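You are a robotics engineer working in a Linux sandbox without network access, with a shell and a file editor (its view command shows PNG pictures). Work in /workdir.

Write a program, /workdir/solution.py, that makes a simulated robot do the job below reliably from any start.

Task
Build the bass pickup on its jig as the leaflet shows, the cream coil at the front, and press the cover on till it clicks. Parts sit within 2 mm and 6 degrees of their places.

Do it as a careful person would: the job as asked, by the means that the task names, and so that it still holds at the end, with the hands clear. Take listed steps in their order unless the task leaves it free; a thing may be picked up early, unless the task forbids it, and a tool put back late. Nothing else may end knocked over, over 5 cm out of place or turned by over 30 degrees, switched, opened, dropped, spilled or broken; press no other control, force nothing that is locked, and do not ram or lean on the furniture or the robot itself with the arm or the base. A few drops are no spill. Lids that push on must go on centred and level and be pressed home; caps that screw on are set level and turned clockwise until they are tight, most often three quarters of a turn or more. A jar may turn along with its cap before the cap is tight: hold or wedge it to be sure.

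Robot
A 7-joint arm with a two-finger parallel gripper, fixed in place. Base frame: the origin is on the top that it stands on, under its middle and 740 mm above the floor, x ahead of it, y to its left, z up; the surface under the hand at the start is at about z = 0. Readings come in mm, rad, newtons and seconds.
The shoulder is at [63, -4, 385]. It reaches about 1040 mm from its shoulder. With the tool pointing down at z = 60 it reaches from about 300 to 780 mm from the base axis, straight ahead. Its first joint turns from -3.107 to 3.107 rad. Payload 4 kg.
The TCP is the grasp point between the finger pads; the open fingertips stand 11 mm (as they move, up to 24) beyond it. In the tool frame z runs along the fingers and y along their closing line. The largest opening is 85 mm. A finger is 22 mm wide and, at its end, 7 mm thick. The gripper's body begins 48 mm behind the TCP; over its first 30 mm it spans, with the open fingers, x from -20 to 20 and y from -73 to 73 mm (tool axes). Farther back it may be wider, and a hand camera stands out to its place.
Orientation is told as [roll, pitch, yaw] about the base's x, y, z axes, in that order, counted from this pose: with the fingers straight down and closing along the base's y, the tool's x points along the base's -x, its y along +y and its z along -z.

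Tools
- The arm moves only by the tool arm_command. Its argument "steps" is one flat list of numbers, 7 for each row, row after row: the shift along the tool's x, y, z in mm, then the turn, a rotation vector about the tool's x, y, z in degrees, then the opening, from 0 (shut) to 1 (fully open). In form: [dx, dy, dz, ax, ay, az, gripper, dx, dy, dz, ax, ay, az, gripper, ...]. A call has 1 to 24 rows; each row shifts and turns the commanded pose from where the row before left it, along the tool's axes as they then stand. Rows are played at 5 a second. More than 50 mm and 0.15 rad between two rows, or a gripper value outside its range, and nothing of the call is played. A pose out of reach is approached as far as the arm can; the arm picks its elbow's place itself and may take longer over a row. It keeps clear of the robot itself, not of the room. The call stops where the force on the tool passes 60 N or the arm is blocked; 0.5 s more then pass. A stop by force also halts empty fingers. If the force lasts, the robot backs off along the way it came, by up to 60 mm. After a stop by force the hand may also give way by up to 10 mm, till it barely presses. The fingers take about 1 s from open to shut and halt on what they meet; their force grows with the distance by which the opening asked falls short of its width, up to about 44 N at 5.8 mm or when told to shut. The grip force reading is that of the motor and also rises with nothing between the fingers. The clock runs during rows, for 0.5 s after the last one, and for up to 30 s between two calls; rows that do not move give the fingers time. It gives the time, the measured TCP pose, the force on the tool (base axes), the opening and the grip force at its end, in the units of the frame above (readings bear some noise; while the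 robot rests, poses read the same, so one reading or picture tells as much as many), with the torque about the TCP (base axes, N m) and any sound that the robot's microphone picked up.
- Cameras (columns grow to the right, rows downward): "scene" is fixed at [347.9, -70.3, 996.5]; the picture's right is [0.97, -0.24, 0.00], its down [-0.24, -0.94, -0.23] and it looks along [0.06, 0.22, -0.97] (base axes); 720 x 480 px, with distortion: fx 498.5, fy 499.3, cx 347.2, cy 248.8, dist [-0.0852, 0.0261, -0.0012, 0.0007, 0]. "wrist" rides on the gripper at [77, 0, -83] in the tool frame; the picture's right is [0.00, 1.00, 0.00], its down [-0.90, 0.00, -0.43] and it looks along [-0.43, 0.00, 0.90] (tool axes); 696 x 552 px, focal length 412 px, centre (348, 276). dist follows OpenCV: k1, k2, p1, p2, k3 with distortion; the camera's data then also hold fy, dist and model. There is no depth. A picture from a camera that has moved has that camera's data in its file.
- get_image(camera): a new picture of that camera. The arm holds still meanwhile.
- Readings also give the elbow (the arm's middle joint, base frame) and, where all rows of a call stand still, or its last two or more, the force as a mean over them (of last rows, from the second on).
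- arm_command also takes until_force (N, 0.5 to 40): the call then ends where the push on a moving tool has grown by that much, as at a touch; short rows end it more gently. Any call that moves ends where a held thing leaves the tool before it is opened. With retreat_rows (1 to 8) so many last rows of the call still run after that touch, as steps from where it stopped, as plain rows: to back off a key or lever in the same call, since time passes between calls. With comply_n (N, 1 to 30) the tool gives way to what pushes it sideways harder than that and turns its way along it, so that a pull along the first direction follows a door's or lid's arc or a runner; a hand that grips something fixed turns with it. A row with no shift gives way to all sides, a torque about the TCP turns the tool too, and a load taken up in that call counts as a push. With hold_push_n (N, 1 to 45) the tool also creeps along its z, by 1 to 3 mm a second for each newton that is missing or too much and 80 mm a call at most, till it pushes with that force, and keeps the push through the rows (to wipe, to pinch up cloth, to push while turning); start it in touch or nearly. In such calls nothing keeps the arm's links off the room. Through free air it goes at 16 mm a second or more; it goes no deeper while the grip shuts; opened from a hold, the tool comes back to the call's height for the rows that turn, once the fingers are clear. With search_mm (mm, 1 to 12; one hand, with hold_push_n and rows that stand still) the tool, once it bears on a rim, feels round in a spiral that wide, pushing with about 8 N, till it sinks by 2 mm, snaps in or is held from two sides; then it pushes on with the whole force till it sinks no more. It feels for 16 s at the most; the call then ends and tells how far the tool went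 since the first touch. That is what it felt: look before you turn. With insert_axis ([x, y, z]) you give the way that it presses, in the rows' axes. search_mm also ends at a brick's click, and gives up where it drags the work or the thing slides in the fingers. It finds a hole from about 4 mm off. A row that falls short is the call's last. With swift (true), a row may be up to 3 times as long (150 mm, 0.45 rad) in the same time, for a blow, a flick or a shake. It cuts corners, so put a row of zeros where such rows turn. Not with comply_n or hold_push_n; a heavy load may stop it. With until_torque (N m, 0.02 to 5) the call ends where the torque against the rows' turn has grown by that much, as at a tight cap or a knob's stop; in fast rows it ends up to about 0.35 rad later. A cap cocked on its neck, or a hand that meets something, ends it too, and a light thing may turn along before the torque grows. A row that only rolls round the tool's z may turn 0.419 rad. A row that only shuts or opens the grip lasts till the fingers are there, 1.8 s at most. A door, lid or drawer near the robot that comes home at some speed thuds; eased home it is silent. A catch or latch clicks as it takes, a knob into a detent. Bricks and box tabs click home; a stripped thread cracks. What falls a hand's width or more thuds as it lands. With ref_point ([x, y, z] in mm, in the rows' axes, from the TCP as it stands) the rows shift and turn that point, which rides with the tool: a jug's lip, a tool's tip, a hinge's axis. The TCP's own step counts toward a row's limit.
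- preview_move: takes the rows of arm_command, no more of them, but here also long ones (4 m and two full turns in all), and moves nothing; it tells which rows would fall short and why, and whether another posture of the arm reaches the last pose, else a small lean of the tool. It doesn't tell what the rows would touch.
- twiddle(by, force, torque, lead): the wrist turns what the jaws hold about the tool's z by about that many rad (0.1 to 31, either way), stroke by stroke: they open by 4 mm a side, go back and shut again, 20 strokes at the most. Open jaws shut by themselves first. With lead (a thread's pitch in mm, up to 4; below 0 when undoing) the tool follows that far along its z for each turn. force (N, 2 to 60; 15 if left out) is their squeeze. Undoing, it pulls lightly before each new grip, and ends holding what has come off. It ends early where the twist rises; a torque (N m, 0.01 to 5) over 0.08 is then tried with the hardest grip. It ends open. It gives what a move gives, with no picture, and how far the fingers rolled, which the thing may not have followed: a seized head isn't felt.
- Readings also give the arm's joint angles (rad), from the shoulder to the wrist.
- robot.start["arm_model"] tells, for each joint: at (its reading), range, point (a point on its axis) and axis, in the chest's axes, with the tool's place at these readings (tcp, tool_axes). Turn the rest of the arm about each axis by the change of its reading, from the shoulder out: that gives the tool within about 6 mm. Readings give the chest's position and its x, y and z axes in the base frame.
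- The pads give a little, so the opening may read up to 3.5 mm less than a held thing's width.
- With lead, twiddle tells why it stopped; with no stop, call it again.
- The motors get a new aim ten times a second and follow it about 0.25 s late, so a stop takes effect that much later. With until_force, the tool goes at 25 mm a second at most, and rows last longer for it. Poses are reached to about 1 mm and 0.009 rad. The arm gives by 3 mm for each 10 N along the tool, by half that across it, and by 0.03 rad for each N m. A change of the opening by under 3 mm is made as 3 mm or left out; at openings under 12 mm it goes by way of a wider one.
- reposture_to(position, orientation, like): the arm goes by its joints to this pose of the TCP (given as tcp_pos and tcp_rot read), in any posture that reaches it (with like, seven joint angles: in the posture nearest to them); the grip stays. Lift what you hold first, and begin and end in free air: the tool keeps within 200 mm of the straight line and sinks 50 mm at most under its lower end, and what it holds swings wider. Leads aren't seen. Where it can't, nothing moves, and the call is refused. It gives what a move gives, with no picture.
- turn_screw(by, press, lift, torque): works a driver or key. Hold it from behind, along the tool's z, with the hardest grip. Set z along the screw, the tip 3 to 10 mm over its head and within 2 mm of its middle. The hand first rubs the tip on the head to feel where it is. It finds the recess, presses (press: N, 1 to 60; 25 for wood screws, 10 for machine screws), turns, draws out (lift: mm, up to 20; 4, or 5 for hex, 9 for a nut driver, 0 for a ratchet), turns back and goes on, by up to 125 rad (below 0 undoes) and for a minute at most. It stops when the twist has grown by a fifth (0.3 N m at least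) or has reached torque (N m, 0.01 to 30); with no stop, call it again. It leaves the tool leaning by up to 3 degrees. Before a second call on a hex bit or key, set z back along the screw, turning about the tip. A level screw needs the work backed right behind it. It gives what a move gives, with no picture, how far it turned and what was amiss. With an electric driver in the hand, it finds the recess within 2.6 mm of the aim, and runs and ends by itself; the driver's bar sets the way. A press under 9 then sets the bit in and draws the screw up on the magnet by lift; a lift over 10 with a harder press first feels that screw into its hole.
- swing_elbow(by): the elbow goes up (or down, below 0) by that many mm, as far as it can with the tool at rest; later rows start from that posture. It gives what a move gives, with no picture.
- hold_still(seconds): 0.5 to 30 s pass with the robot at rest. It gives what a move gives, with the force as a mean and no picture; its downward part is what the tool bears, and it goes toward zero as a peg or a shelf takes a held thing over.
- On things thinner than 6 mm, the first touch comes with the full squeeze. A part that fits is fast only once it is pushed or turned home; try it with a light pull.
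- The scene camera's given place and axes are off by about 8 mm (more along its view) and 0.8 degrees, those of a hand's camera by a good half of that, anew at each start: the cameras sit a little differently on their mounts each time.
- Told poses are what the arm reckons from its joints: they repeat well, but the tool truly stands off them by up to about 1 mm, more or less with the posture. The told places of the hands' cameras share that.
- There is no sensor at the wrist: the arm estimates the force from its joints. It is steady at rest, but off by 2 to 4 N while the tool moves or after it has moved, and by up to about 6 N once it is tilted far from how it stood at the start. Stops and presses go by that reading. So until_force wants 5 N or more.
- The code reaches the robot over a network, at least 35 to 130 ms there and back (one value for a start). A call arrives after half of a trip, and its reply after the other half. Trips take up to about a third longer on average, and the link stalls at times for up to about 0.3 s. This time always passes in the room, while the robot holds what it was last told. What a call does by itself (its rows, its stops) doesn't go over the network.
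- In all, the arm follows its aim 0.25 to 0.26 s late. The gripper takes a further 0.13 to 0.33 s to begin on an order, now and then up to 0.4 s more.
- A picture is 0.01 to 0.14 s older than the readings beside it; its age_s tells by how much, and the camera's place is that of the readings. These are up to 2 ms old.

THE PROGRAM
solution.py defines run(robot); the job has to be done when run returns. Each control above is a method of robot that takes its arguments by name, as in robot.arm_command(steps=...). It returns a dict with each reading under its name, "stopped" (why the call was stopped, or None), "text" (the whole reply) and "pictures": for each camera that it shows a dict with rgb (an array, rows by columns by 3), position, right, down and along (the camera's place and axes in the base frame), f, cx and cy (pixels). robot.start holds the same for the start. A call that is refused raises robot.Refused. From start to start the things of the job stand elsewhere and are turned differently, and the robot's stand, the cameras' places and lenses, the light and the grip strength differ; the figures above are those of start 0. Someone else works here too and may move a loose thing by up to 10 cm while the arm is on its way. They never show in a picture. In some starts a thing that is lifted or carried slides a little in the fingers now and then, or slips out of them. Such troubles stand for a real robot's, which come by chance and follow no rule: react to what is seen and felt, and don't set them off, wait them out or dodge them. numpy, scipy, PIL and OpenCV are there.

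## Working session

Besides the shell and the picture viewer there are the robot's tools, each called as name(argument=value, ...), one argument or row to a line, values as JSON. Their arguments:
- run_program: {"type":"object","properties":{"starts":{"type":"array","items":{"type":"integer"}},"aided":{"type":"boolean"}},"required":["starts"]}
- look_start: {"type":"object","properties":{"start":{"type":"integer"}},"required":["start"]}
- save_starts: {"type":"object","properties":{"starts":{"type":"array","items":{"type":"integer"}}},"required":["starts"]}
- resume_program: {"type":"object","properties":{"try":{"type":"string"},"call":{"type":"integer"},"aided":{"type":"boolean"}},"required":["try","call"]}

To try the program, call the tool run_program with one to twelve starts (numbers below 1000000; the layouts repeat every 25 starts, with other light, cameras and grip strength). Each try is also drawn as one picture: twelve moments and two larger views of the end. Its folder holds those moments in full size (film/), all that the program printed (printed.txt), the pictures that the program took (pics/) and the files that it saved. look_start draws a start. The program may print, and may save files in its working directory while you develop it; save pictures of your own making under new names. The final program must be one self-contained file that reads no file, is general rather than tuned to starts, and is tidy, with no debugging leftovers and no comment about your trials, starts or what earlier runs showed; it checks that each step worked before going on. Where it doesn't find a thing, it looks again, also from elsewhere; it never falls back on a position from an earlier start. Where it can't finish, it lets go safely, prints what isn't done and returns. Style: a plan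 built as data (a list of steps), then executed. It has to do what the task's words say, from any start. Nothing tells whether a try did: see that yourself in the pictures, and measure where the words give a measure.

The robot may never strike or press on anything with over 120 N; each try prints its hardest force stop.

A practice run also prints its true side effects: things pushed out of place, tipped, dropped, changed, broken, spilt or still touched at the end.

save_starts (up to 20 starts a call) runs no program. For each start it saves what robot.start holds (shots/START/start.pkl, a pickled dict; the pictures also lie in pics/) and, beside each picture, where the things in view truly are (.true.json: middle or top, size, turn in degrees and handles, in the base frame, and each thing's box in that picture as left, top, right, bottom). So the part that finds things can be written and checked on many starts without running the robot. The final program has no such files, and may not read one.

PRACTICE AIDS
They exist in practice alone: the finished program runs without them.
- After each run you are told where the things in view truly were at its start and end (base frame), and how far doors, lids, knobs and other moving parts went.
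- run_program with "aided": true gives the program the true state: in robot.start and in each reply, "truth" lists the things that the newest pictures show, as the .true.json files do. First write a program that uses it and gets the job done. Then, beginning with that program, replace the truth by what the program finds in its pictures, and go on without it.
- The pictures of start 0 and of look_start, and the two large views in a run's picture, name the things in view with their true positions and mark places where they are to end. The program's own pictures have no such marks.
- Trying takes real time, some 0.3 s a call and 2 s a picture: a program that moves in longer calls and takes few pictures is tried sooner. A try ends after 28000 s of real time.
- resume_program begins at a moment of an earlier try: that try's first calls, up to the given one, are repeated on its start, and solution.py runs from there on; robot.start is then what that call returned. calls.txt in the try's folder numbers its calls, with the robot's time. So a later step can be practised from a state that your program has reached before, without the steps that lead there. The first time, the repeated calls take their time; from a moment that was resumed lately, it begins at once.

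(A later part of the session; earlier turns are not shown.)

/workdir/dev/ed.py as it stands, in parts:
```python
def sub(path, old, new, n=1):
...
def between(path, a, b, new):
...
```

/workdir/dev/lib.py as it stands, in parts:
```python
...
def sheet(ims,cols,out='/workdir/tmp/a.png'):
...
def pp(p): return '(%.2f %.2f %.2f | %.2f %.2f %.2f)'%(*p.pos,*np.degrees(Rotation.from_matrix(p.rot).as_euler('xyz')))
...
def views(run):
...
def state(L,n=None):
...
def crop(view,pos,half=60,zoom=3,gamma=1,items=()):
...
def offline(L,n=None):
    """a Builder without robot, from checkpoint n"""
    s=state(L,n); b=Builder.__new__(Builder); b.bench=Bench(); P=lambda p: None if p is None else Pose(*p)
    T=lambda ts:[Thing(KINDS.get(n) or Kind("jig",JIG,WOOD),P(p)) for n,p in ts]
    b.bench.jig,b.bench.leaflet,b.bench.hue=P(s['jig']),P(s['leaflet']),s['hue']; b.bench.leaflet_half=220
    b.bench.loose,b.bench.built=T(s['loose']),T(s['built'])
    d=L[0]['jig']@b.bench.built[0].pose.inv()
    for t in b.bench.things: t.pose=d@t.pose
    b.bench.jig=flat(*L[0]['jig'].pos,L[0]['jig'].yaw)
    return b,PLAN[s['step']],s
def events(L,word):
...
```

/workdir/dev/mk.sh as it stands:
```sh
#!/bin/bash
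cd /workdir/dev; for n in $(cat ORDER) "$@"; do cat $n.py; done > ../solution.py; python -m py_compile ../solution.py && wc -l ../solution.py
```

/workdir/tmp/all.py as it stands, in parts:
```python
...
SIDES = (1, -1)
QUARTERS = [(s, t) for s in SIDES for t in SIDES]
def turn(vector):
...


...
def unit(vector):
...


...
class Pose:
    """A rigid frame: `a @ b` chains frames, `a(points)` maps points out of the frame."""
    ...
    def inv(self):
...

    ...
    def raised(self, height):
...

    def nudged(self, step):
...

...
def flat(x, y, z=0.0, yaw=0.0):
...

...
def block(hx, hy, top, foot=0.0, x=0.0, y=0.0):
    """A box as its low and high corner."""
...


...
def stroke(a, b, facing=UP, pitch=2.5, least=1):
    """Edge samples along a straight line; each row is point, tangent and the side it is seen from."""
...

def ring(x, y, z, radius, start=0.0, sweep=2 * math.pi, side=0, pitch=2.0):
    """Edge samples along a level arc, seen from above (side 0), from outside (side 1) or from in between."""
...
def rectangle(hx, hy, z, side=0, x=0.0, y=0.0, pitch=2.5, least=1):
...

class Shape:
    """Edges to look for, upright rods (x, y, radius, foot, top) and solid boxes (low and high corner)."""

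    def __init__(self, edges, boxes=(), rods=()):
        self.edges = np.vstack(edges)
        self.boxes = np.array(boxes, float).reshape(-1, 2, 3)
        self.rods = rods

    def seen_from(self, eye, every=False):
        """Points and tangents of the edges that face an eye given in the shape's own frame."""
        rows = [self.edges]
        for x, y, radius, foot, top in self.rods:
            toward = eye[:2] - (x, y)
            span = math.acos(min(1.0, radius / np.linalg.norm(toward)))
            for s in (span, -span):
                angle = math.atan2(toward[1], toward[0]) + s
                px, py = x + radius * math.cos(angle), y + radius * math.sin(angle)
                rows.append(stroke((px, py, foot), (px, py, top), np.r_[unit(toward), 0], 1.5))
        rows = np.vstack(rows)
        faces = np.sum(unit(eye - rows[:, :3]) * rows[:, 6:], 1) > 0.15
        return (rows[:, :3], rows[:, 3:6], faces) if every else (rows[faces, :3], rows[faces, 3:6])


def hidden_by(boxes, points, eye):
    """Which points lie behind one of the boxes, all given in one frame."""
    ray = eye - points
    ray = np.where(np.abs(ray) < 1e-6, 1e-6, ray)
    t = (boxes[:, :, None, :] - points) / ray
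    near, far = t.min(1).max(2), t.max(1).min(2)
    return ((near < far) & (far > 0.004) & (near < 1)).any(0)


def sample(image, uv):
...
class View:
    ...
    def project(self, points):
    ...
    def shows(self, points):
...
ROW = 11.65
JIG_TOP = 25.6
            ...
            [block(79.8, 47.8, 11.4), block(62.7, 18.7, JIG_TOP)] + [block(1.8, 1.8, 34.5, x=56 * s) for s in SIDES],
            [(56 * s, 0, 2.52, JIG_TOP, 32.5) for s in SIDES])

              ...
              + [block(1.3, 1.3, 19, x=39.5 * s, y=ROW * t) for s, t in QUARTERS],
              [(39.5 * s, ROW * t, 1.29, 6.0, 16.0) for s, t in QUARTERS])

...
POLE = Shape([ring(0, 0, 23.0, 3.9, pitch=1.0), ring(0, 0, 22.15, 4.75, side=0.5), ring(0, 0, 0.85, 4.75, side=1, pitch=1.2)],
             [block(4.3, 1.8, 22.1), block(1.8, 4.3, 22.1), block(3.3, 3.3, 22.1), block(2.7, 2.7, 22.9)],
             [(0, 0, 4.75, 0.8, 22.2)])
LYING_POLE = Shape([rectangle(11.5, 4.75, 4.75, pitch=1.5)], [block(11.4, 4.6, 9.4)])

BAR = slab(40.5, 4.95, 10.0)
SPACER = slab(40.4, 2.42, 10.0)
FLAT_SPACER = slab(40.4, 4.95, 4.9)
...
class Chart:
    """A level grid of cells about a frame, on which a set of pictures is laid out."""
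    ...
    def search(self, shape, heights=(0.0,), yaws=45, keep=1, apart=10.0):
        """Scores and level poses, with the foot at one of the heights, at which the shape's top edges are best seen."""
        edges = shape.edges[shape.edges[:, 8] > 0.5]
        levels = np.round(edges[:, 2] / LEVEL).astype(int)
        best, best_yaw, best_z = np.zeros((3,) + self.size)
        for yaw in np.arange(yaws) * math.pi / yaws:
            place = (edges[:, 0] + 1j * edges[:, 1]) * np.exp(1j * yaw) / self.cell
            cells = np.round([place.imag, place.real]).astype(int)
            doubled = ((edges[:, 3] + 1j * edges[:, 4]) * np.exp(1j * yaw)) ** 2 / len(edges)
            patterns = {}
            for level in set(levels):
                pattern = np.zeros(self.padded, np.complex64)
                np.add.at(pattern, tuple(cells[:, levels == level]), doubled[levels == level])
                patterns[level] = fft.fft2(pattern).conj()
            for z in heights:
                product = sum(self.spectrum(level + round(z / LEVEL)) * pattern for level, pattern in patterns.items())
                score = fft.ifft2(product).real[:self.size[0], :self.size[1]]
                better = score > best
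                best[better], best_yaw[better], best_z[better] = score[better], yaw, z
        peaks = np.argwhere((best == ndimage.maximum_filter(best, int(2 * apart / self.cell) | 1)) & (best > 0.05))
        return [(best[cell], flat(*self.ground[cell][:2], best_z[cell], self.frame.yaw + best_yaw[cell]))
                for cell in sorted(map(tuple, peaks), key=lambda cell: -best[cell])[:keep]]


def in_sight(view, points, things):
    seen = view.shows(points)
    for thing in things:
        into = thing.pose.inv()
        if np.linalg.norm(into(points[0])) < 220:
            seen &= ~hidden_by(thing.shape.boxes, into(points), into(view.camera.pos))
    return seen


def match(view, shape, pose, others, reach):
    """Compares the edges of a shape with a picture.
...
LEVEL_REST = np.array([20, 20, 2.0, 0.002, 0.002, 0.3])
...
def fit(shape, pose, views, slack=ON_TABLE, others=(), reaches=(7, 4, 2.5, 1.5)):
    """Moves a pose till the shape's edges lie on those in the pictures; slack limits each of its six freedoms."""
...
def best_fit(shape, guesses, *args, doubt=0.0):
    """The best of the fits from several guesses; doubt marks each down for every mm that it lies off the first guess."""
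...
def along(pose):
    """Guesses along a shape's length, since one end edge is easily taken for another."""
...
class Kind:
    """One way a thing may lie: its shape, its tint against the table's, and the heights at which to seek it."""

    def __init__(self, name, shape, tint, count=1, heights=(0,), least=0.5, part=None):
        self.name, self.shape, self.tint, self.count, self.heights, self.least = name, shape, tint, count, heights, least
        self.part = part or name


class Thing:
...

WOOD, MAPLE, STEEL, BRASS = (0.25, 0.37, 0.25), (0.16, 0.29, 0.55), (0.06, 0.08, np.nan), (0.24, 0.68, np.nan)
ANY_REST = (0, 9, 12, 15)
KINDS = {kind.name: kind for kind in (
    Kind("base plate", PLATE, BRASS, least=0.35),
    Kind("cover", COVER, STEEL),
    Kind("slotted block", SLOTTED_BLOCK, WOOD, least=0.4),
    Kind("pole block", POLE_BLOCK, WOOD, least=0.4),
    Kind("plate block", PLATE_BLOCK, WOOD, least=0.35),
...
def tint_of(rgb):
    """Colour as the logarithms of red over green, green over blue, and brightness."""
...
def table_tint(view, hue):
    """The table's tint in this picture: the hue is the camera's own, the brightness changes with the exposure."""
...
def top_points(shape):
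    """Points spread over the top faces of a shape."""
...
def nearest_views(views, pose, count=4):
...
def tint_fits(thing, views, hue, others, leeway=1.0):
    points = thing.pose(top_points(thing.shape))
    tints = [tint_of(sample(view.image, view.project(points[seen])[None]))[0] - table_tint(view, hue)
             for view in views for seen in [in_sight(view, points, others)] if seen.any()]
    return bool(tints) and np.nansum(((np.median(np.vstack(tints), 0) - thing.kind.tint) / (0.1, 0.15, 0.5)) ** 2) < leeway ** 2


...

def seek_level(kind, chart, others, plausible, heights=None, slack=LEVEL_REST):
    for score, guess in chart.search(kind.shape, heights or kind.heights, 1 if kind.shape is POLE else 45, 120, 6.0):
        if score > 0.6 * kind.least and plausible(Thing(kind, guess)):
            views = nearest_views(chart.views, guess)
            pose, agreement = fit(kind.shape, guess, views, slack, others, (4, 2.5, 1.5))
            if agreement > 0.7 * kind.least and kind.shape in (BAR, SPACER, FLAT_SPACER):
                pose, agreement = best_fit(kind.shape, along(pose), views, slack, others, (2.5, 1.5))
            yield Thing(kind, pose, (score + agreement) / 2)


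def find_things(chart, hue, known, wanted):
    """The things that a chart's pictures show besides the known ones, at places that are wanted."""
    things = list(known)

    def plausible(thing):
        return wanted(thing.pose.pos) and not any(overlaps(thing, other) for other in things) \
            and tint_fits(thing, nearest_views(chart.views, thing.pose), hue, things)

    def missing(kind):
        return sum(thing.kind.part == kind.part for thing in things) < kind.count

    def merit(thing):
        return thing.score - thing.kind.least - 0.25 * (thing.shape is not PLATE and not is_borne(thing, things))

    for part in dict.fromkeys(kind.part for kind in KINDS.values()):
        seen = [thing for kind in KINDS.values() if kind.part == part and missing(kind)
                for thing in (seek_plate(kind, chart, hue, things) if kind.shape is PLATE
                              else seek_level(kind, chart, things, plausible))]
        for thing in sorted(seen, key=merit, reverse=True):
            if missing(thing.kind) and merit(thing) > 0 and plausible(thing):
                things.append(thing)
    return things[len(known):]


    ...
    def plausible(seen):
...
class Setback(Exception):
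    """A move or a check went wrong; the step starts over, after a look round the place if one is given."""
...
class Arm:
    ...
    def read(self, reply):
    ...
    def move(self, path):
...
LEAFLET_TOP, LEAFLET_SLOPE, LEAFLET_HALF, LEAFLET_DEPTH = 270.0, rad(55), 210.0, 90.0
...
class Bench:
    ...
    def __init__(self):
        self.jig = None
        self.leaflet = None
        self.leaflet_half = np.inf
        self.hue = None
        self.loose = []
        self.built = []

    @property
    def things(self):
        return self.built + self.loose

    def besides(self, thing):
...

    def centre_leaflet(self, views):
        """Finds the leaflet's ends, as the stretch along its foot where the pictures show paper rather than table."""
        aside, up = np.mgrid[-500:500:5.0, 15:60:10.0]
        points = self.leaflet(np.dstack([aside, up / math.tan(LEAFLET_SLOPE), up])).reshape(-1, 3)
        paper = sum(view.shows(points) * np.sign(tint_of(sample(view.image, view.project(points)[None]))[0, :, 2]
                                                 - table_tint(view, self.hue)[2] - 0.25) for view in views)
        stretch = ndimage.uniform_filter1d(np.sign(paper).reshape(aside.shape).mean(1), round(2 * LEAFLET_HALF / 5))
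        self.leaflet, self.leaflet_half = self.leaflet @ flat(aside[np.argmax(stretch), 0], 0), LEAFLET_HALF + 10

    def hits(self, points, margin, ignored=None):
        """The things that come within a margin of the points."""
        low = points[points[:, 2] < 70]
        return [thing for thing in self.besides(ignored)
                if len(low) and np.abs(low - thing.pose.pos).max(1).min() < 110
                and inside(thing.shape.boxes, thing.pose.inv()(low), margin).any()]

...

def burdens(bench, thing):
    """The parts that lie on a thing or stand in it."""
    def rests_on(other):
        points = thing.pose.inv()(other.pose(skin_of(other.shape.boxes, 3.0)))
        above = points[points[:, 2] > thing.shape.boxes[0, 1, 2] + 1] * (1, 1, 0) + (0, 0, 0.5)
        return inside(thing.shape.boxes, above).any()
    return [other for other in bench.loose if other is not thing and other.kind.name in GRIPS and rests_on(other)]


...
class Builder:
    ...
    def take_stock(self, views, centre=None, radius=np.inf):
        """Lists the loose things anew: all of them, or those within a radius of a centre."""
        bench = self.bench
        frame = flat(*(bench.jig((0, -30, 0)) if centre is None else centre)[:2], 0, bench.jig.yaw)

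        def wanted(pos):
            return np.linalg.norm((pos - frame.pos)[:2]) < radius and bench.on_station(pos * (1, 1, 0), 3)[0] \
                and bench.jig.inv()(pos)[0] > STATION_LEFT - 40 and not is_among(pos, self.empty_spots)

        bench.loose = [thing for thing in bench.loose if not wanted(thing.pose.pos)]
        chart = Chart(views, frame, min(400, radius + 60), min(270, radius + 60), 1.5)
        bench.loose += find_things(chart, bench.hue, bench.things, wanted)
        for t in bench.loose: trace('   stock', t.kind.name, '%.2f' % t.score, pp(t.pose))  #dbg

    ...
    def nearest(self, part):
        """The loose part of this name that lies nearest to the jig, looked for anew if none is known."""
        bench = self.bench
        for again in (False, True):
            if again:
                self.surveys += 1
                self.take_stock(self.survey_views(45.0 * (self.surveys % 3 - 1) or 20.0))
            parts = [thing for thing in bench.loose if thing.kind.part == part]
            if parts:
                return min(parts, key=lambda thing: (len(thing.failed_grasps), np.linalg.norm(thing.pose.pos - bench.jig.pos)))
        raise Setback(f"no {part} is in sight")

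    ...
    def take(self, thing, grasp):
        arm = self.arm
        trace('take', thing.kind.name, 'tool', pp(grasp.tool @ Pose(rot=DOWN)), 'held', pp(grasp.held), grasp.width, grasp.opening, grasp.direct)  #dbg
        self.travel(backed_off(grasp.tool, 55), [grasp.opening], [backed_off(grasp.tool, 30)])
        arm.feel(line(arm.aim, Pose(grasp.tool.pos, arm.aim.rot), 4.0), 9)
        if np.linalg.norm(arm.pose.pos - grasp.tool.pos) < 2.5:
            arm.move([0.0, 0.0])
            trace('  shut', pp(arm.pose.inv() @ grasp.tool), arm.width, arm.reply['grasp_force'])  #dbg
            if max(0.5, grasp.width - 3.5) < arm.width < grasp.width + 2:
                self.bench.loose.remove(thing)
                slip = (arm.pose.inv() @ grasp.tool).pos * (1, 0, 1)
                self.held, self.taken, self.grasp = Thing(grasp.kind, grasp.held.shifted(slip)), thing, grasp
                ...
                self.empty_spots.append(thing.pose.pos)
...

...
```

View /workdir/tmp/a.png

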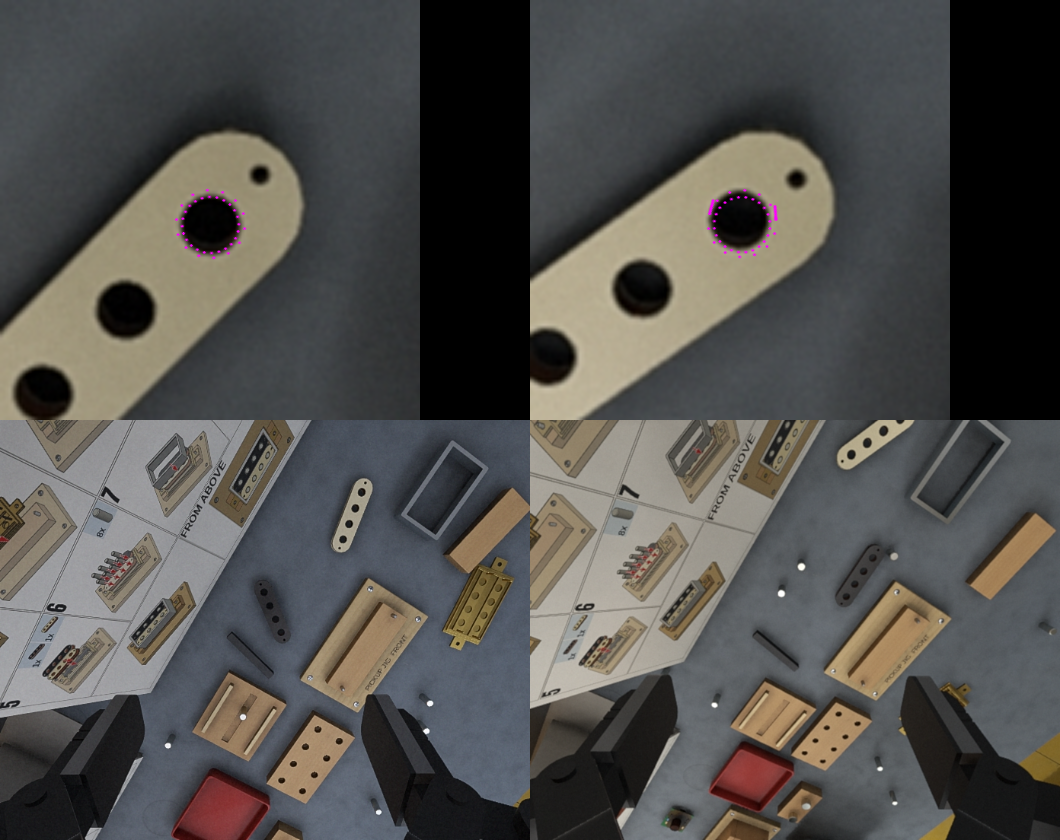

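```bash
cd /workdir && grep -h '^leaflet' runs/02[12]_*/trace.txt | cut -c1-60; cat > tmp/l2.py <<'E'
exec(open('/workdir/dev/lib.py').read())
import re
for run in sorted(glob.glob('/workdir/runs/022_*'))+['/workdir/runs/021_start9']:
    V,L=views(os.path.basename(run)); s=state(L)
    out=[]
    for n,p in s['loose']:
        if 'pole piece' in n:
            th=Thing(KINDS[n],Pose(*p)); vs=nearest_views(V[:19],th.pose)
            pts=th.pose(top_points(th.shape))
            t=[tint_of(sample(v.image,v.project(pts[v.shows(pts)])[None]))[0]-table_tint(v,s['hue']) for v in vs if v.shows(pts).any()]
            out.append(('L' if 'lying' in n else '')+'%.2f'%np.median(np.vstack(t),0)[2])
    ag=[]
    for pic,ck,line in events(L,'again pole piece'):
        m=re.search(r"'\(([-\d.]+) ([-\d.]+) ([-\d.]+) ",line)
        if m:
            pts=flat(*map(float,m.groups()))(top_points(POLE)); v=V[pic]
            ag.append('%.2f'%np.median(tint_of(sample(v.image,v.project(pts)[None]))[0]-table_tint(v,s['hue']),0)[2])
    print(run[-8:],' '.join(out),'|',' '.join(ag))
E
python tmp/l2.py
```

```text
leaflet (24.92 200.29 0.17 | -0.02 0.03 1.25)
leaflet (41.00 216.02 -0.23 | -0.02 -0.08 1.52)
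leaflet (-7.44 231.94 -0.27 | -0.02 -0.04 1.36)
leaflet (-12.65 185.58 -0.07 | -0.08 0.03 -4.40)
leaflet (-405.01 224.80 0.66 | -0.07 0.14 0.33)
leaflet (-508.75 228.43 1.54 | -0.04 0.14 -1.61)
leaflet (78.06 208.55 -0.90 | -0.06 0.06 4.25)
leaflet (42.63 201.16 1.12 | 0.01 -0.03 -1.30)
leaflet (31.34 226.39 0.56 | -0.00 0.08 -1.99)
leaflet (-167.60 198.13 -0.49 | -0.03 0.06 5.97)
leaflet (-12.51 191.09 0.17 | -0.00 -0.04 -0.74)
leaflet (119.69 178.99 -0.81 | -0.07 0.02 -1.52)
leaflet (114.95 182.21 0.20 | -0.02 0.06 2.62)
2_start1 0.79 0.81 0.45 0.24 0.35 0.19 0.45 0.20 | 0.94 0.85 0.83 0.81 0.81 0.83 0.76 0.84
_start11 0.84 0.84 0.85 0.55 0.79 0.90 0.84 | 0.86 0.87 0.81 0.86 0.60 0.77 0.75 0.80
_start15 0.75 0.73 0.57 0.67 0.45 0.22 0.30 0.74 | 0.78 0.87 0.82 0.75 0.80 0.21 0.71 0.65 0.79
_start16 0.60 0.49 0.63 0.16 0.25 0.21 0.92 0.89 | 0.84 1.05 0.93 0.92 0.89 0.79 0.72 0.72
_start17 0.84 0.83 0.88 0.84 0.93 0.96 0.49 L0.47 | 0.89 0.90 0.87 0.89 0.91 0.89 0.90 0.79
_start18 0.29 0.58 0.56 0.14 0.25 0.25 0.37 0.40 | 0.83 0.79 0.80 0.66 0.77 0.63 0.67 0.64
_start19 0.84 0.23 0.30 0.94 0.85 0.20 0.56 0.19 | 0.90 0.81 0.91 0.88 0.76 0.91 0.86 0.89
_start20 0.47 0.70 0.86 0.25 0.41 0.21 0.24 0.48 | -2.34 -2.17 0.92 0.94 1.01 1.00 0.96 0.78 0.87 0.90
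_start21 0.69 0.12 0.20 0.47 0.60 0.49 0.13 L0.26 | 0.51 -0.00 0.31 0.78 0.41 -0.26 0.54 -0.77 0.27
_start22 0.72 0.19 0.18 0.55 0.71 0.20 0.61 0.21 | 0.64 0.64 0.65 0.78 0.74 0.69 0.67 0.74 0.68
_start23 0.71 0.44 0.33 0.56 0.45 0.20 0.26 L0.41 | 0.65 0.69 0.37 0.64 0.59 0.54 0.56 0.58
2_start5 0.52 0.84 0.65 0.93 0.81 0.21 0.83 0.49 | 0.93 0.80 0.93 0.94 0.88 0.88 0.92 0.57
1_start9 0.67 0.43 0.55 0.43 0.24 0.26 0.82 0.41 | 0.89 0.79 0.68 0.72 0.62 0.63 0.37 0.48 0.85 0.89
```

```bash
cd /workdir && cat > tmp/l3.py <<'E'
exec(open('/workdir/dev/lib.py').read())
def side_edges():
    c=1/math.tan(LEAFLET_SLOPE)
    return Shape([stroke((LEAFLET_HALF*s,8*c,8),(LEAFLET_HALF*s,120*c,120),pitch=3) for s in SIDES])
S=side_edges()
for run in sorted(glob.glob('/workdir/runs/022_*'))+['/workdir/runs/021_start9']:
    V,L=views(os.path.basename(run)); s=state(L); jig=L[0]['jig']
    tl={tuple(t['centre']):t for l in L[:19] for t in l['truth'] if 'leaflet' in t['name']}
    tr=[(np.round(jig.inv()(np.array(c))),t['size']) for c,t in tl.items()]
    tr=[t for t in tr if abs(t[0][0])<200]
    lf=Pose(*s['leaflet']); lf=lf@flat(-(lf.inv()(jig.pos))[0]*-1,0)
    t0=time.time()
    offs=np.arange(-150,151,4.)
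    sc=[]
    for o in offs:
        m=[match(v,S,lf@flat(o,0),(),4) for v in V[:19]]
        sl,miss,cl=map(np.concatenate,zip(*m)); sc.append(np.sum(cl*np.exp(-(miss/4)**2))/(len(cl)+20))
    sc=np.array(sc); k=np.argsort(-sc)
    far=[i for i in k if abs(offs[i]-offs[k[0]])>20][0]
    print(run[-8:],[t[0] for t in tr],tr[0][1] if tr else '',np.round(jig.inv()((lf@flat(offs[k[0]],0)).pos)),'%.2f'%sc[k[0]],offs[far],'%.2f'%sc[far],'%.1fs'%(time.time()-t0))
E
python tmp/l3.py
```

```text
2_start1 [array([ 39., 313., 133.])] [420.0, 193.0, 265.0] [ 44. 216.  -0.] 0.64 -118.0 0.57 0.4s
_start11 [array([-13., 332., 133.])] [420.0, 193.0, 265.0] [-12. 232.  -0.] 0.65 -150.0 0.54 0.4s
_start15 [array([ -4., 283., 133.])] [420.0, 193.0, 265.0] [ -8. 185.   0.] 0.62 114.0 0.51 0.5s
_start16 [array([-30., 317., 133.])] [420.0, 193.0, 265.0] [-39. 227.  -0.] 0.55 70.0 0.51 0.2s
_start17 [array([  7., 306., 133.])] [420.0, 193.0, 265.0] [ -4. 214.   0.] 0.53 98.0 0.50 0.4s
_start18 [array([ 68., 309., 132.])] [420.0, 193.0, 265.0] [ 79. 209.  -1.] 0.61 -118.0 0.61 0.3s
_start19 [array([ 47., 299., 134.])] [420.0, 193.0, 265.0] [ 43. 201.   1.] 0.63 142.0 0.61 0.5s
_start20 [array([ 40., 317., 134.])] [420.0, 193.0, 265.0] [ 30. 226.   1.] 0.54 -114.0 0.49 0.2s
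_start21 [array([ -9., 310., 132.])] [420.0, 193.0, 265.0] [ -0. 216.  -1.] 0.57 -90.0 0.53 0.3s
_start22 [array([-15., 293., 133.])] [420.0, 193.0, 265.0] [-16. 191.   0.] 0.68 -70.0 0.49 0.3s
_start23 [array([125., 271., 132.])] [420.0, 193.0, 265.0] [123. 179.  -1.] 0.63 -90.0 0.38 0.5s
2_start5 [array([110., 281., 133.])] [420.0, 193.0, 265.0] [-98. 172.   0.] 0.62 122.0 0.60 0.3s
1_start9 [array([ 22., 300., 133.])] [420.0, 193.0, 265.0] [ 22. 200.   0.] 0.57 -138.0 0.56 0.5s
```

```bash
cd /workdir && cat > tmp/l3.py <<'E'
exec(open('/workdir/dev/lib.py').read())
rows=[]
for run in sorted(glob.glob('/workdir/runs/022_*'))+['/workdir/runs/021_start9']+sorted(glob.glob('/workdir/runs/019_*')):
    try: V,L=views(os.path.basename(run))
    except Exception as e: print(run,e); continue
    s=state(L); jig=L[0]['jig']
    tl={tuple(t['centre']):t for l in L[:19] for t in l['truth'] if 'leaflet' in t['name']}
    tr=[np.round(jig.inv()(np.array(c))) for c,t in tl.items()]
    tr=[t for t in tr if abs(t[0])<200]
    lf=Pose(*s['leaflet']); lf=lf@flat((lf.inv()(jig.pos))[0],0)
    aside=np.arange(-400,400,4.)
    tot=0;cnt=0
    for v in V[:19]:
        a,b=[lf(np.stack([aside,0*aside+y,0*aside+z],1)) for y,z in ((5,7),(-8,0))]
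        ta,tb=[tint_of(sample(v.image,v.project(p)[None]))[0] for p in (a,b)]
        ok=v.shows(a)&v.shows(b)
        tot=tot+ok*np.clip(np.linalg.norm((ta-tb)*(2,2,1),axis=1)-0.15,-0.1,0.1); cnt=cnt+ok
    c=tot/np.maximum(cnt,1)
    st=ndimage.uniform_filter1d(c,105,mode='constant')
    k=np.argmax(st)
    print(run[-8:],tr[0][0] if tr else None,np.round(jig.inv()((lf@flat(aside[k],0)).pos))[0],'%.3f'%st[k],''.join(' ' if n==0 else '#' if x>0.05 else '+' if x>0 else '-' if x>-0.05 else '.' for x,n in zip(c[::2],cnt[::2])))
E
python tmp/l3.py
```

```text
2_start1 39.0 42.0 0.100 ##-.-##-.###.##+..............######################################################...........     
_start11 -13.0 -14.0 0.100 ...###-#--...##+-......######################################################...-.............      
_start15 -4.0 -14.0 0.100 .+###.##+-.#++-......#####################################################......................    
_start16 -30.0 -33.0 0.100 ..###.##.....#---..-#######################################################...................      
_start17 7.0 2.0 0.100 -.##..#---..##+--......#######################################################-...............      
_start18 68.0 73.0 0.095 ################+..................##################################################++--.......    
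_start19 47.0 45.0 0.100 #.-####-#.-.#+--.............#####################################################+............     
_start20 40.0 36.0 0.100 #..##.......#...---...-+##########################################################-...........      
_start21 -9.0 -2.0 0.100 .-################........+######################################################+..........        
_start22 -15.0 -18.0 0.070 ######++..#+###--.....###################+++++++++++##++##################+.....................    
_start23 125.0 121.0 0.100 ########..+###-....-##+...............######################################################-...    
2_start5 110.0 112.0 0.100 -.........-...-........................######################################################..     
1_start9 22.0 24.0 0.082 ######++#--++###+-.........-##########################################++-.--#+###...........        
9_start1 39.0 42.0 0.100 ###+.###..##-##-..............######################################################-..........     
_start10 -49.0 -50.0 0.100 #..##+.-+....###---#####################################################+.....................      
_start11 -13.0 -6.0 0.096 ...###.++....##+--......++###################################################..--.............      
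_start12 100.0 102.0 0.100 ####++-..+#####....................######################################################-.....     
_start13 -39.0 -42.0 0.068 .......-#+++.-.......+++#######+##################################-.............................    
_start14 20.0 25.0 0.100 #########.##+.##----........######################################################+............     
9_start3 42.0 30.0 0.100 +#-.......++-....--.....-#######################################################-.........          
9_start4 10.0 2.0 0.100 ..##+......+-.....--..-######################################################+...............       
9_start5 110.0 115.0 0.100 -..-.........-.........................-####################################################+...    
9_start6 70.0 79.0 0.100 +--................................-######################################################-.......  
9_start8 54.0 60.0 0.100 +##++#+-+#######-.................#####################################################-........    
9_start9 22.0 23.0 0.100 #####+-##-+#+###+-.........#####################################################+-..........        
```

```bash
cd /workdir && cat dev/ed.py && cat > tmp/e.py <<'E'
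exec(open('/workdir/dev/ed.py').read())
between('bench','    def centre_leaflet','    def hits','''    def centre_leaflet(self, views):
        """Finds the leaflet's ends, as the stretch over which the pictures show its foot against the table."""
        aside = np.arange(-400.0, 400.0, 4.0)
        paper, table = (self.leaflet(np.outer(aside, (1, 0, 0)) + offset) for offset in ((0, 5, 7), (0, -8, 0)))
        votes = count = 0
        for view in views:
            contrast = np.subtract(*tint_of(sample(view.image, view.project(np.array([paper, table]))))) * (2, 2, 1)
            seen = view.shows(paper) & view.shows(table)
            votes, count = votes + seen * np.clip(np.linalg.norm(contrast, axis=1) - 0.15, -0.1, 0.1), count + seen
        stretch = ndimage.uniform_filter1d(votes / np.maximum(count, 1), round(LEAFLET_HALF / 2), mode="constant")
        self.leaflet, self.leaflet_half = self.leaflet @ flat(aside[np.argmax(stretch)], 0), LEAFLET_HALF + 12

''')
between('vis0','class Shape:','def hidden_by','''def rod(x, y, radius, foot, top):
    return np.array([x, y, foot]), np.array([x, y, top]), radius


class Shape:
    """Edges to look for, solid boxes (low and high corner), rods (two ends and a radius), and the outline from above."""

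    def __init__(self, edges, boxes=(), rods=(), outline=None):
        self.edges = np.vstack(edges)
        self.boxes = np.array(boxes, float).reshape(-1, 2, 3)
        self.rods = rods
        self.outline = self.edges[self.edges[:, 8] > 0.5] if outline is None else outline

    def seen_from(self, eye):
        """Points and tangents of the edges that face an eye given in the shape's own frame."""
        rows = [self.edges]
        for start, end, radius in self.rods:
            aside = np.cross(unit(end - start), eye - start)
            toward = unit(np.cross(aside, end - start))
            share = min(1.0, radius / np.linalg.norm(aside))
            for side in SIDES:
                out = radius * (share * toward + side * math.sqrt(1 - share ** 2) * unit(aside))
                rows.append(stroke(start + out, end + out, toward, 1.5))
        rows = np.vstack(rows)
        faces = np.sum(unit(eye - rows[:, :3]) * rows[:, 6:], 1) > 0.15
        return rows[faces, :3], rows[faces, 3:6]


''')
sub('vis1','edges = shape.edges[shape.edges[:, 8] > 0.5]','edges = shape.outline')
sub('shapes','[(56 * s, 0, 2.52, JIG_TOP, 32.5) for s in SIDES]','[rod(56 * s, 0, 2.52, JIG_TOP, 32.5) for s in SIDES]')
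sub('shapes','[(39.5 * s, ROW * t, 1.29, 6.0, 16.0) for s, t in QUARTERS]','[rod(39.5 * s, ROW * t, 1.29, 6.0, 16.0) for s, t in QUARTERS]')
sub('shapes','[(0, 0, 4.75, 0.8, 22.2)])','[rod(0, 0, 4.75, 0.8, 22.2)])')
sub('shapes','LYING_POLE = Shape([rectangle(11.5, 4.75, 4.75, pitch=1.5)], [block(11.4, 4.6, 9.4)])',
'''LYING_POLE = Shape([moved(ring(0, 0, 22.15, 4.75, side=0.5, pitch=1.0), Pose((-11.5 * s, 0, 4.75), turn([0, s * math.pi / 2, 0])))
                    for s in SIDES], [block(10.5, 3.3, 8.05, 1.45), block(10.5, 1.5, 9.2)],
                   [(np.array([-10.7, 0, 4.75]), np.array([10.7, 0, 4.75]), 4.75)], rectangle(11.5, 4.75, 4.75, pitch=1.5))''')
sub('vis0','def rod(x','''def moved(edges, pose):
    return np.hstack([pose(edges[:, :3]), edges[:, 3:6] @ pose.rot.T, edges[:, 6:] @ pose.rot.T])


def rod(x''')
sub('find','''    """One way a thing may lie: its shape, its tint against the table's, and the heights at which to seek it."""

    def __init__(self, name, shape, tint, count=1, heights=(0,), least=0.5, part=None):
        self.name, self.shape, self.tint, self.count, self.heights, self.least = name, shape, tint, count, heights, least
        self.part = part or name
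''','''    """One way a thing may lie: its shape, its tint against the table's, and the heights at which to seek it."""

    def __init__(self, name, shape, tint, count=1, heights=(0,), least=0.5, part=None):
        self.name, self.shape, self.tint, self.count, self.heights, self.least = name, shape, tint, count, heights, least
        self.part = part or name
        self.spread = (0.1, 0.15, 2.0 if tint in (STEEL, BRASS) else 0.5)
''')
sub('find','(0.06, 0.08, np.nan), (0.24, 0.68, np.nan)','(0.06, 0.08, 0.3), (0.24, 0.68, 0.1)')
sub('find','np.nansum(((np.median(np.vstack(tints), 0) - thing.kind.tint) / (0.1, 0.15, 0.5)) ** 2) < leeway ** 2','np.linalg.norm((np.median(np.vstack(tints), 0) - thing.kind.tint) / thing.kind.spread) < leeway')
sub('job','bench.jig((0, -30, 0)) if centre','bench.jig.pos if centre')
sub('job','min(270, radius + 60)','min(310, radius + 60)')
E
python tmp/e.py && cat > tmp/t_stock.py <<'E'
exec(open('/workdir/dev/lib.py').read())
from multiprocessing import Pool
NAMES={'pickup base plate':'base plate','ceramic bar':'bar','maple spacer':'spacer','pickup cover':'cover'}
def one(run):
    global trace
    trace=lambda *a:None
    V,L=views(os.path.basename(run)); b,step,s=offline(L)
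    b.bench.loose=[]; b.bench.built=b.bench.built[:1]; b.empty_spots=[]
    lf=b.bench.leaflet; b.bench.leaflet=lf@flat((lf.inv()(b.bench.jig.pos))[0],0)
    n=next(p for p,_,_ in events(L,'jig'))+1
    b.bench.centre_leaflet(V[:n])
    t0=time.time(); b.take_stock(V[n-12:n]); dt=time.time()-t0
    tr={}
    for l in L[:n]:
        for t in l['truth']:
            nm=NAMES.get(t['name'],t['name'])
            if nm in [k.part for k in KINDS.values()] and b.bench.jig.inv()(np.array(t['centre']))[0]>-330: tr[(nm,tuple(np.round(np.array(t['centre'])/3)))]=t
    out=[]; left=list(b.bench.loose)
    for (nm,_),t in tr.items():
        c=np.array(t['centre']); m=[x for x in left if x.kind.part==nm and np.linalg.norm((x.pose.pos-c)[:2])<8]
        if m:
            left.remove(m[0])
            if m[0].kind.name!=nm: out.append('ok %s %.2f'%(m[0].kind.name,m[0].score))
        else: out.append('MISS %s %s'%(nm,np.round(b.bench.jig.inv()(c))))
    out+=['FALSE %s %.2f %s'%(x.kind.name,x.score,np.round(b.bench.jig.inv()(x.pose.pos))) for x in left]
    return '%s %.0fs %s'%(run[-11:],dt,out)
runs=sum([sorted(glob.glob('/workdir/runs/'+a+'*')) for a in sys.argv[1:]],[])
with Pool(2) as p:
    for r in p.imap(one,runs): print(r,flush=True)
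E
OMP_NUM_THREADS=1 python tmp/t_stock.py 022 021 017
```

```text
def sub(path, old, new, n=1):
    path='/workdir/dev/'+path
    s=open(path).read(); assert s.count(old)>=1, (path, old); assert n==0 or s.count(old)==1, ('many',path,old)
    open(path,'w').write(s.replace(old,new))
def between(path, a, b, new):
    path='/workdir/dev/'+path
    s=open(path).read(); i=s.index(a); j=s.index(b,i+1) if b else len(s)
    open(path,'w').write(s[:i]+new+s[j:])Traceback (most recent call last):
  File "/workdir/tmp/e.py", line 2, in <module>
    between('bench','    def centre_leaflet','    def hits','''    def centre_leaflet(self, views):
    ~~~~~~~^^^^^^^^^^^^^^^^^^^^^^^^^^^^^^^^^^^^^^^^^^^^^^^^^^^^^^^^^^^^^^^^^^^^^^^^^^^^^^^^^^^^^^^^
            """Finds the leaflet's ends, as the stretch over which the pictures show its foot against the table."""
            ^^^^^^^^^^^^^^^^^^^^^^^^^^^^^^^^^^^^^^^^^^^^^^^^^^^^^^^^^^^^^^^^^^^^^^^^^^^^^^^^^^^^^^^^^^^^^^^^^^^^^^^
    ...<9 lines>...
    
    
    ''')
    ^^^^
  File "<string>", line 7, in between
FileNotFoundError: [Errno 2] No such file or directory: '/workdir/dev/bench'
python3.13: can't open file '/workdir/tmp/t_stock.py': [Errno 2] No such file or directory
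```

```bash
cd /workdir && sed -i "s#path='/workdir/dev/'+path#path='/workdir/dev/'+path+('' if path.endswith('.py') else '.py')#" dev/ed.py && python tmp/e.py ; cat > tmp/t_stock.py <<'E'
exec(open('/workdir/dev/lib.py').read())
from multiprocessing import Pool
NAMES={'pickup base plate':'base plate','ceramic bar':'bar','maple spacer':'spacer','pickup cover':'cover'}
def one(run):
    global trace
    trace=lambda *a:None
    V,L=views(os.path.basename(run)); b,step,s=offline(L)
    b.bench.loose=[]; b.bench.built=b.bench.built[:1]; b.empty_spots=[]
    lf=b.bench.leaflet; b.bench.leaflet=lf@flat((lf.inv()(b.bench.jig.pos))[0],0)
    n=next(p for p,_,_ in events(L,'jig'))+1
    b.bench.centre_leaflet(V[:n])
    t0=time.time(); b.take_stock(V[n-12:n]); dt=time.time()-t0
    tr={}
    for l in L[:n]:
        for t in l['truth']:
            nm=NAMES.get(t['name'],t['name'])
            if nm in [k.part for k in KINDS.values()] and b.bench.jig.inv()(np.array(t['centre']))[0]>-330 and not any(k[0]==nm and np.linalg.norm(np.subtract(v['centre'],t['centre']))<5 for k,v in tr.items()): tr[(nm,tuple(t['centre']))]=t
    out=[]; left=list(b.bench.loose)
    for (nm,_),t in tr.items():
        c=np.array(t['centre']); m=[x for x in left if x.kind.part==nm and np.linalg.norm((x.pose.pos-c)[:2])<8]
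        if m:
            left.remove(m[0])
            if m[0].kind.name!=nm: out.append('ok %s %.2f'%(m[0].kind.name,m[0].score))
        else: out.append('MISS %s %s'%(nm,np.round(b.bench.jig.inv()(c))))
    out+=['FALSE %s %.2f %s'%(x.kind.name,x.score,np.round(b.bench.jig.inv()(x.pose.pos))) for x in left]
    return '%s %.0fs %s'%(run[-11:],dt,out)
runs=sum([sorted(glob.glob('/workdir/runs/'+a+'*')) for a in sys.argv[1:]],[])
with Pool(2) as p:
    for r in p.imap(one,runs): print(r,flush=True)
E
OMP_NUM_THREADS=1 python tmp/t_stock.py 022 021 017
```

```text
/022_start1 28s ['FALSE tray 0.68 [-327.   32.   -0.]']
022_start11 26s ['FALSE tray 0.70 [-328.   32.   -1.]']
022_start15 28s ['FALSE tray 0.68 [-327.   32.   -0.]']
022_start16 28s ['FALSE tray 0.71 [-328.   32.   -1.]']
022_start17 27s ['FALSE tray 0.66 [-328.   32.   -1.]']
022_start18 26s ['FALSE tray 0.70 [-328.   32.   -1.]']
022_start19 24s ['FALSE tray 0.70 [-327.   32.    0.]']
022_start20 28s ['FALSE tray 0.71 [-327.   32.   -1.]']
022_start21 25s ['FALSE tray 0.69 [-328.   32.   -1.]']
022_start22 25s ['FALSE tray 0.71 [-328.   32.   -1.]']
022_start23 26s ['MISS pole piece [-231.  191.   11.]', 'FALSE tray 0.65 [-327.   32.   -0.]', 'FALSE lying pole piece 0.55 [-116.  238.   -0.]']
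/022_start5 23s ['FALSE tray 0.68 [-328.   32.   -1.]']
/021_start9 25s ['FALSE tray 0.72 [-328.   32.   -1.]']
/017_start0 26s ['FALSE tray 0.70 [-328.   32.   -1.]']
/017_start2 24s ['ok lying pole piece 0.53', 'FALSE tray 0.70 [-328.   32.   -1.]']
/017_start7 24s ['FALSE tray 0.70 [-328.   32.   -1.]']
```

```bash
cd /workdir && cat > tmp/l1.py <<'E'
exec(open('/workdir/dev/lib.py').read())
V,L=views('022_start23'); jig=L[0]['jig']
ims=[]
for p,it in (((-231,191,11),[]),((-116,238,5),[])):
    pos=jig(p); vs=nearest_views(V[7:19],flat(*pos))
    print(len(vs))
    ims+=[crop(v,pos,50,2.6) for v in (vs+vs+vs+vs)[:4]]
sheet(ims,4)
pos=jig((-231,191,0)); ch=Chart(V[7:19],flat(*pos[:2]),60,60,1.5)
for sc,g in ch.search(POLE,ANY_REST,1,5,6.): 
    vs=nearest_views(V[7:19],g); print('%.2f'%sc,pp(jig.inv()@g),'%.2f'%fit(POLE,g,vs,LEVEL_REST,(),(4,2.5,1.5))[1],tint_fits(Thing(KINDS['pole piece'],g),vs,state(L)['hue'],[]))
E
python tmp/l1.py
```

```text
3
1
0.94 (-226.76 191.00 14.47 | 0.00 0.00 45.00) 0.31 True
0.26 (-282.97 185.69 11.47 | 0.00 0.00 45.00) 0.20 True
0.22 (-299.94 175.09 11.47 | 0.00 0.00 45.00) 0.23 True
0.21 (-214.02 123.12 11.47 | 0.00 0.00 45.00) 0.16 True
0.17 (-288.28 216.45 8.47 | 0.00 0.00 45.00) 0.18 True
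```

View /workdir/tmp/a.png

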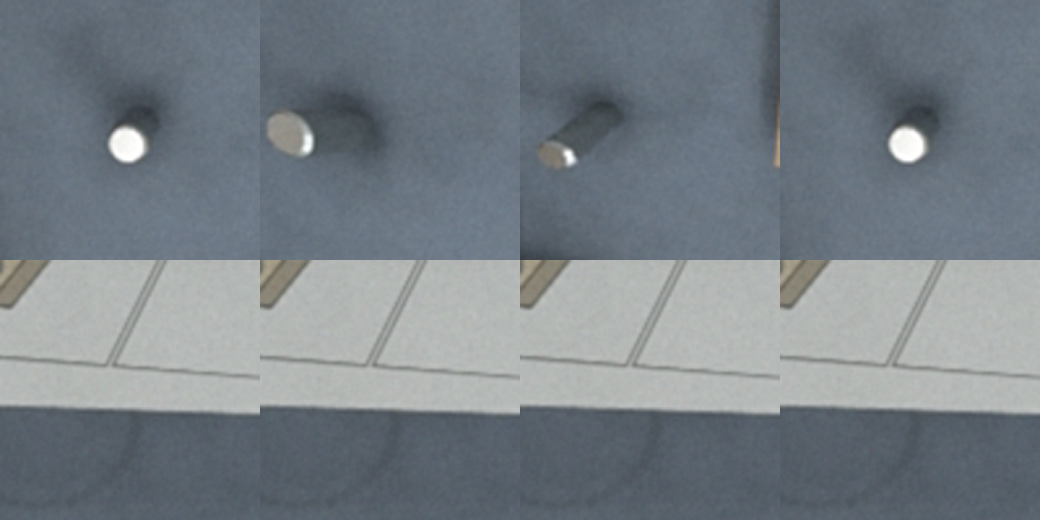

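```bash
cd /workdir && cat > tmp/e.py <<'E'
exec(open('/workdir/dev/ed.py').read())
sub('vis0','''        self.rods = rods
''','''        self.rods = rods
        self.reach = np.abs(self.boxes).max(initial=0.0)
''')
sub('fit','if np.linalg.norm(into(points[0])) < 220:','if np.linalg.norm(into(points[0])) < thing.shape.reach + 160:')
sub('bench','''        self.loose = []
        self.built = []

    @property
    def things(self):
        return self.built + self.loose
''','''        self.fixed = []
        self.loose = []
        self.built = []

    @property
    def things(self):
        return self.fixed + self.built + self.loose
''')
sub('bench','''LEAFLET_HALF + 12
''','''LEAFLET_HALF + 12
        sheet = Shape([np.zeros((0, 9))], [block(self.leaflet_half, 160, 0.5)])
        self.fixed = [Thing(Kind("leaflet", sheet, None), self.leaflet @ Pose(rot=turn([LEAFLET_SLOPE, 0, 0])) @ flat(0, 162))]
''')
between('find','def seek_level','def find_things','''def seek_level(kind, chart, others, plausible, heights=None, slack=LEVEL_REST):
    heights = heights or kind.heights
    if kind.shape is POLE:
        guesses = [guess for z in heights for guess in chart.search(POLE, (z,), 1, 40, 6.0)]
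    else:
        guesses = chart.search(kind.shape, heights, 45, 120, 6.0)
    for score, guess in guesses:
        if score > 0.6 * kind.least and plausible(Thing(kind, guess)):
            views = nearest_views(chart.views, guess)
            pose, agreement = fit(kind.shape, guess, views, slack, others, (4, 2.5, 1.5))
            if agreement > 0.7 * kind.least and kind.shape in (BAR, SPACER, FLAT_SPACER):
                pose, agreement = best_fit(kind.shape, along(pose), views, slack, others, (2.5, 1.5))
            yield Thing(kind, pose, (score + agreement) / 2)


''')
sub('job','''key=lambda thing: (len(thing.failed_grasps), np.linalg.norm(thing.pose.pos - bench.jig.pos)))''','''key=lambda thing: (len(thing.failed_grasps), thing.kind.name != part,
                                                     np.linalg.norm(thing.pose.pos - bench.jig.pos)))''')
sub('job','''                self.bench.loose.remove(thing)
''','''                self.bench.loose.remove(thing)
''')
sub('job','''            if max(0.5, grasp.width - 3.5) < arm.width < grasp.width + 2:
''','''            grasp = as_felt(grasp, arm.width)
            if max(0.5, grasp.width - 3.5) < arm.width < grasp.width + 2:
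''')
sub('grasp','def burdens(','''def as_felt(grasp, width):
    """A spacer that lies askew may roll either way between the closing fingers; their opening tells which."""
    if grasp.kind.part == "spacer" and grasp.width < 20 and (width > 7.5) != (grasp.width > 7.5):
        return grasp._replace(kind=KINDS["flat spacer" if width > 7.5 else "spacer"], width=14.8 - grasp.width, direct=False)
    return grasp


def burdens(''')
sub('lib',"b.bench.leaflet_half=220","b.bench.leaflet_half=222; b.empty_spots=[]")
E
python tmp/e.py; OMP_NUM_THREADS=1 python tmp/t_stock.py 022 021 017 019_start1{0,2,3,4} 019_start{3,4,6,8} | sed "s/'FALSE tray[^']*'//"; grep -h "shut" runs/022*/trace.txt | awk '{print $(NF-1)}' | sort -n | uniq -c | tr '\n' ' ' | tr -s ' '
```

```text
/022_start1 25s []
022_start11 27s []
022_start15 26s []
022_start16 26s []
022_start17 28s []
022_start18 24s []
022_start19 27s []
022_start20 27s []
022_start21 28s []
022_start22 27s []
022_start23 27s []
/022_start5 26s []
/021_start9 27s []
/017_start0 25s []
/017_start2 27s ['ok lying pole piece 0.53', ]
/017_start7 25s []
019_start10 27s []
019_start12 23s []
019_start13 26s []
019_start14 29s []
/019_start3 29s []
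/019_start4 28s ['MISS black coil [ 51. 134.   7.]', ]
/019_start6 27s ['MISS plate block [ 119. -143.    8.]', 'FALSE plate block 0.40 [-337.  -79.    2.]', ]
/019_start8 28s []
 2 0.0 1 2.3 6 4.7 8 4.8 6 4.9 1 5.1 2 5.2 1 5.3 6 9.1 29 9.2 7 9.3 15 9.4 4 9.5 16 9.6 18 9.7 4 9.8 5 9.9 3 10.0 4 10.1 3 22.2 11 22.3 12 22.4 3 22.5 1 26.0 3 54.2 3 54.3 4 54.4 2 54.5 5 54.7 3 54.8 2 54.9 1 55.0 2 55.2 
```

```bash
cd /workdir && cat > dev/inj.py <<'E'
_take = Builder.take  #dbg
_rng = np.random.default_rng()  #dbg
_dropped = {}  #dbg
def take_inj(self, thing, grasp):  #dbg
    part = thing.kind.part; n = _dropped.get(part, 0)  #dbg
    done = sum(t.kind.part == part for t in self.bench.built)  #dbg
    if not grasp.direct or n > done or (part == 'pole piece' and n >= 4):  #dbg
        return _take(self, thing, grasp)  #dbg
    global lifted  #dbg
    keep = lifted  #dbg
    h = _rng.uniform(22, 45)  #dbg
    lifted = lambda tool: [tool.raised(12), tool.raised(h).nudged(np.r_[0, 0, 0, _rng.normal(0, 0.07, 2), 0])]  #dbg
    try: _take(self, thing, grasp)  #dbg
    finally: lifted = keep  #dbg
    _dropped[part] = n + 1  #dbg
    trace('INJ', part, round(h))  #dbg
    self.arm.move([max(12.5, grasp.width + 5)] * 2)  #dbg
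    self.arm.move([self.arm.aim.raised(20)])  #dbg
    raise Setback("the arm was stopped on its way")  #dbg
Builder.take = take_inj  #dbg
E
dev/mk.sh inj
```

```text
1568 ../solution.py
```

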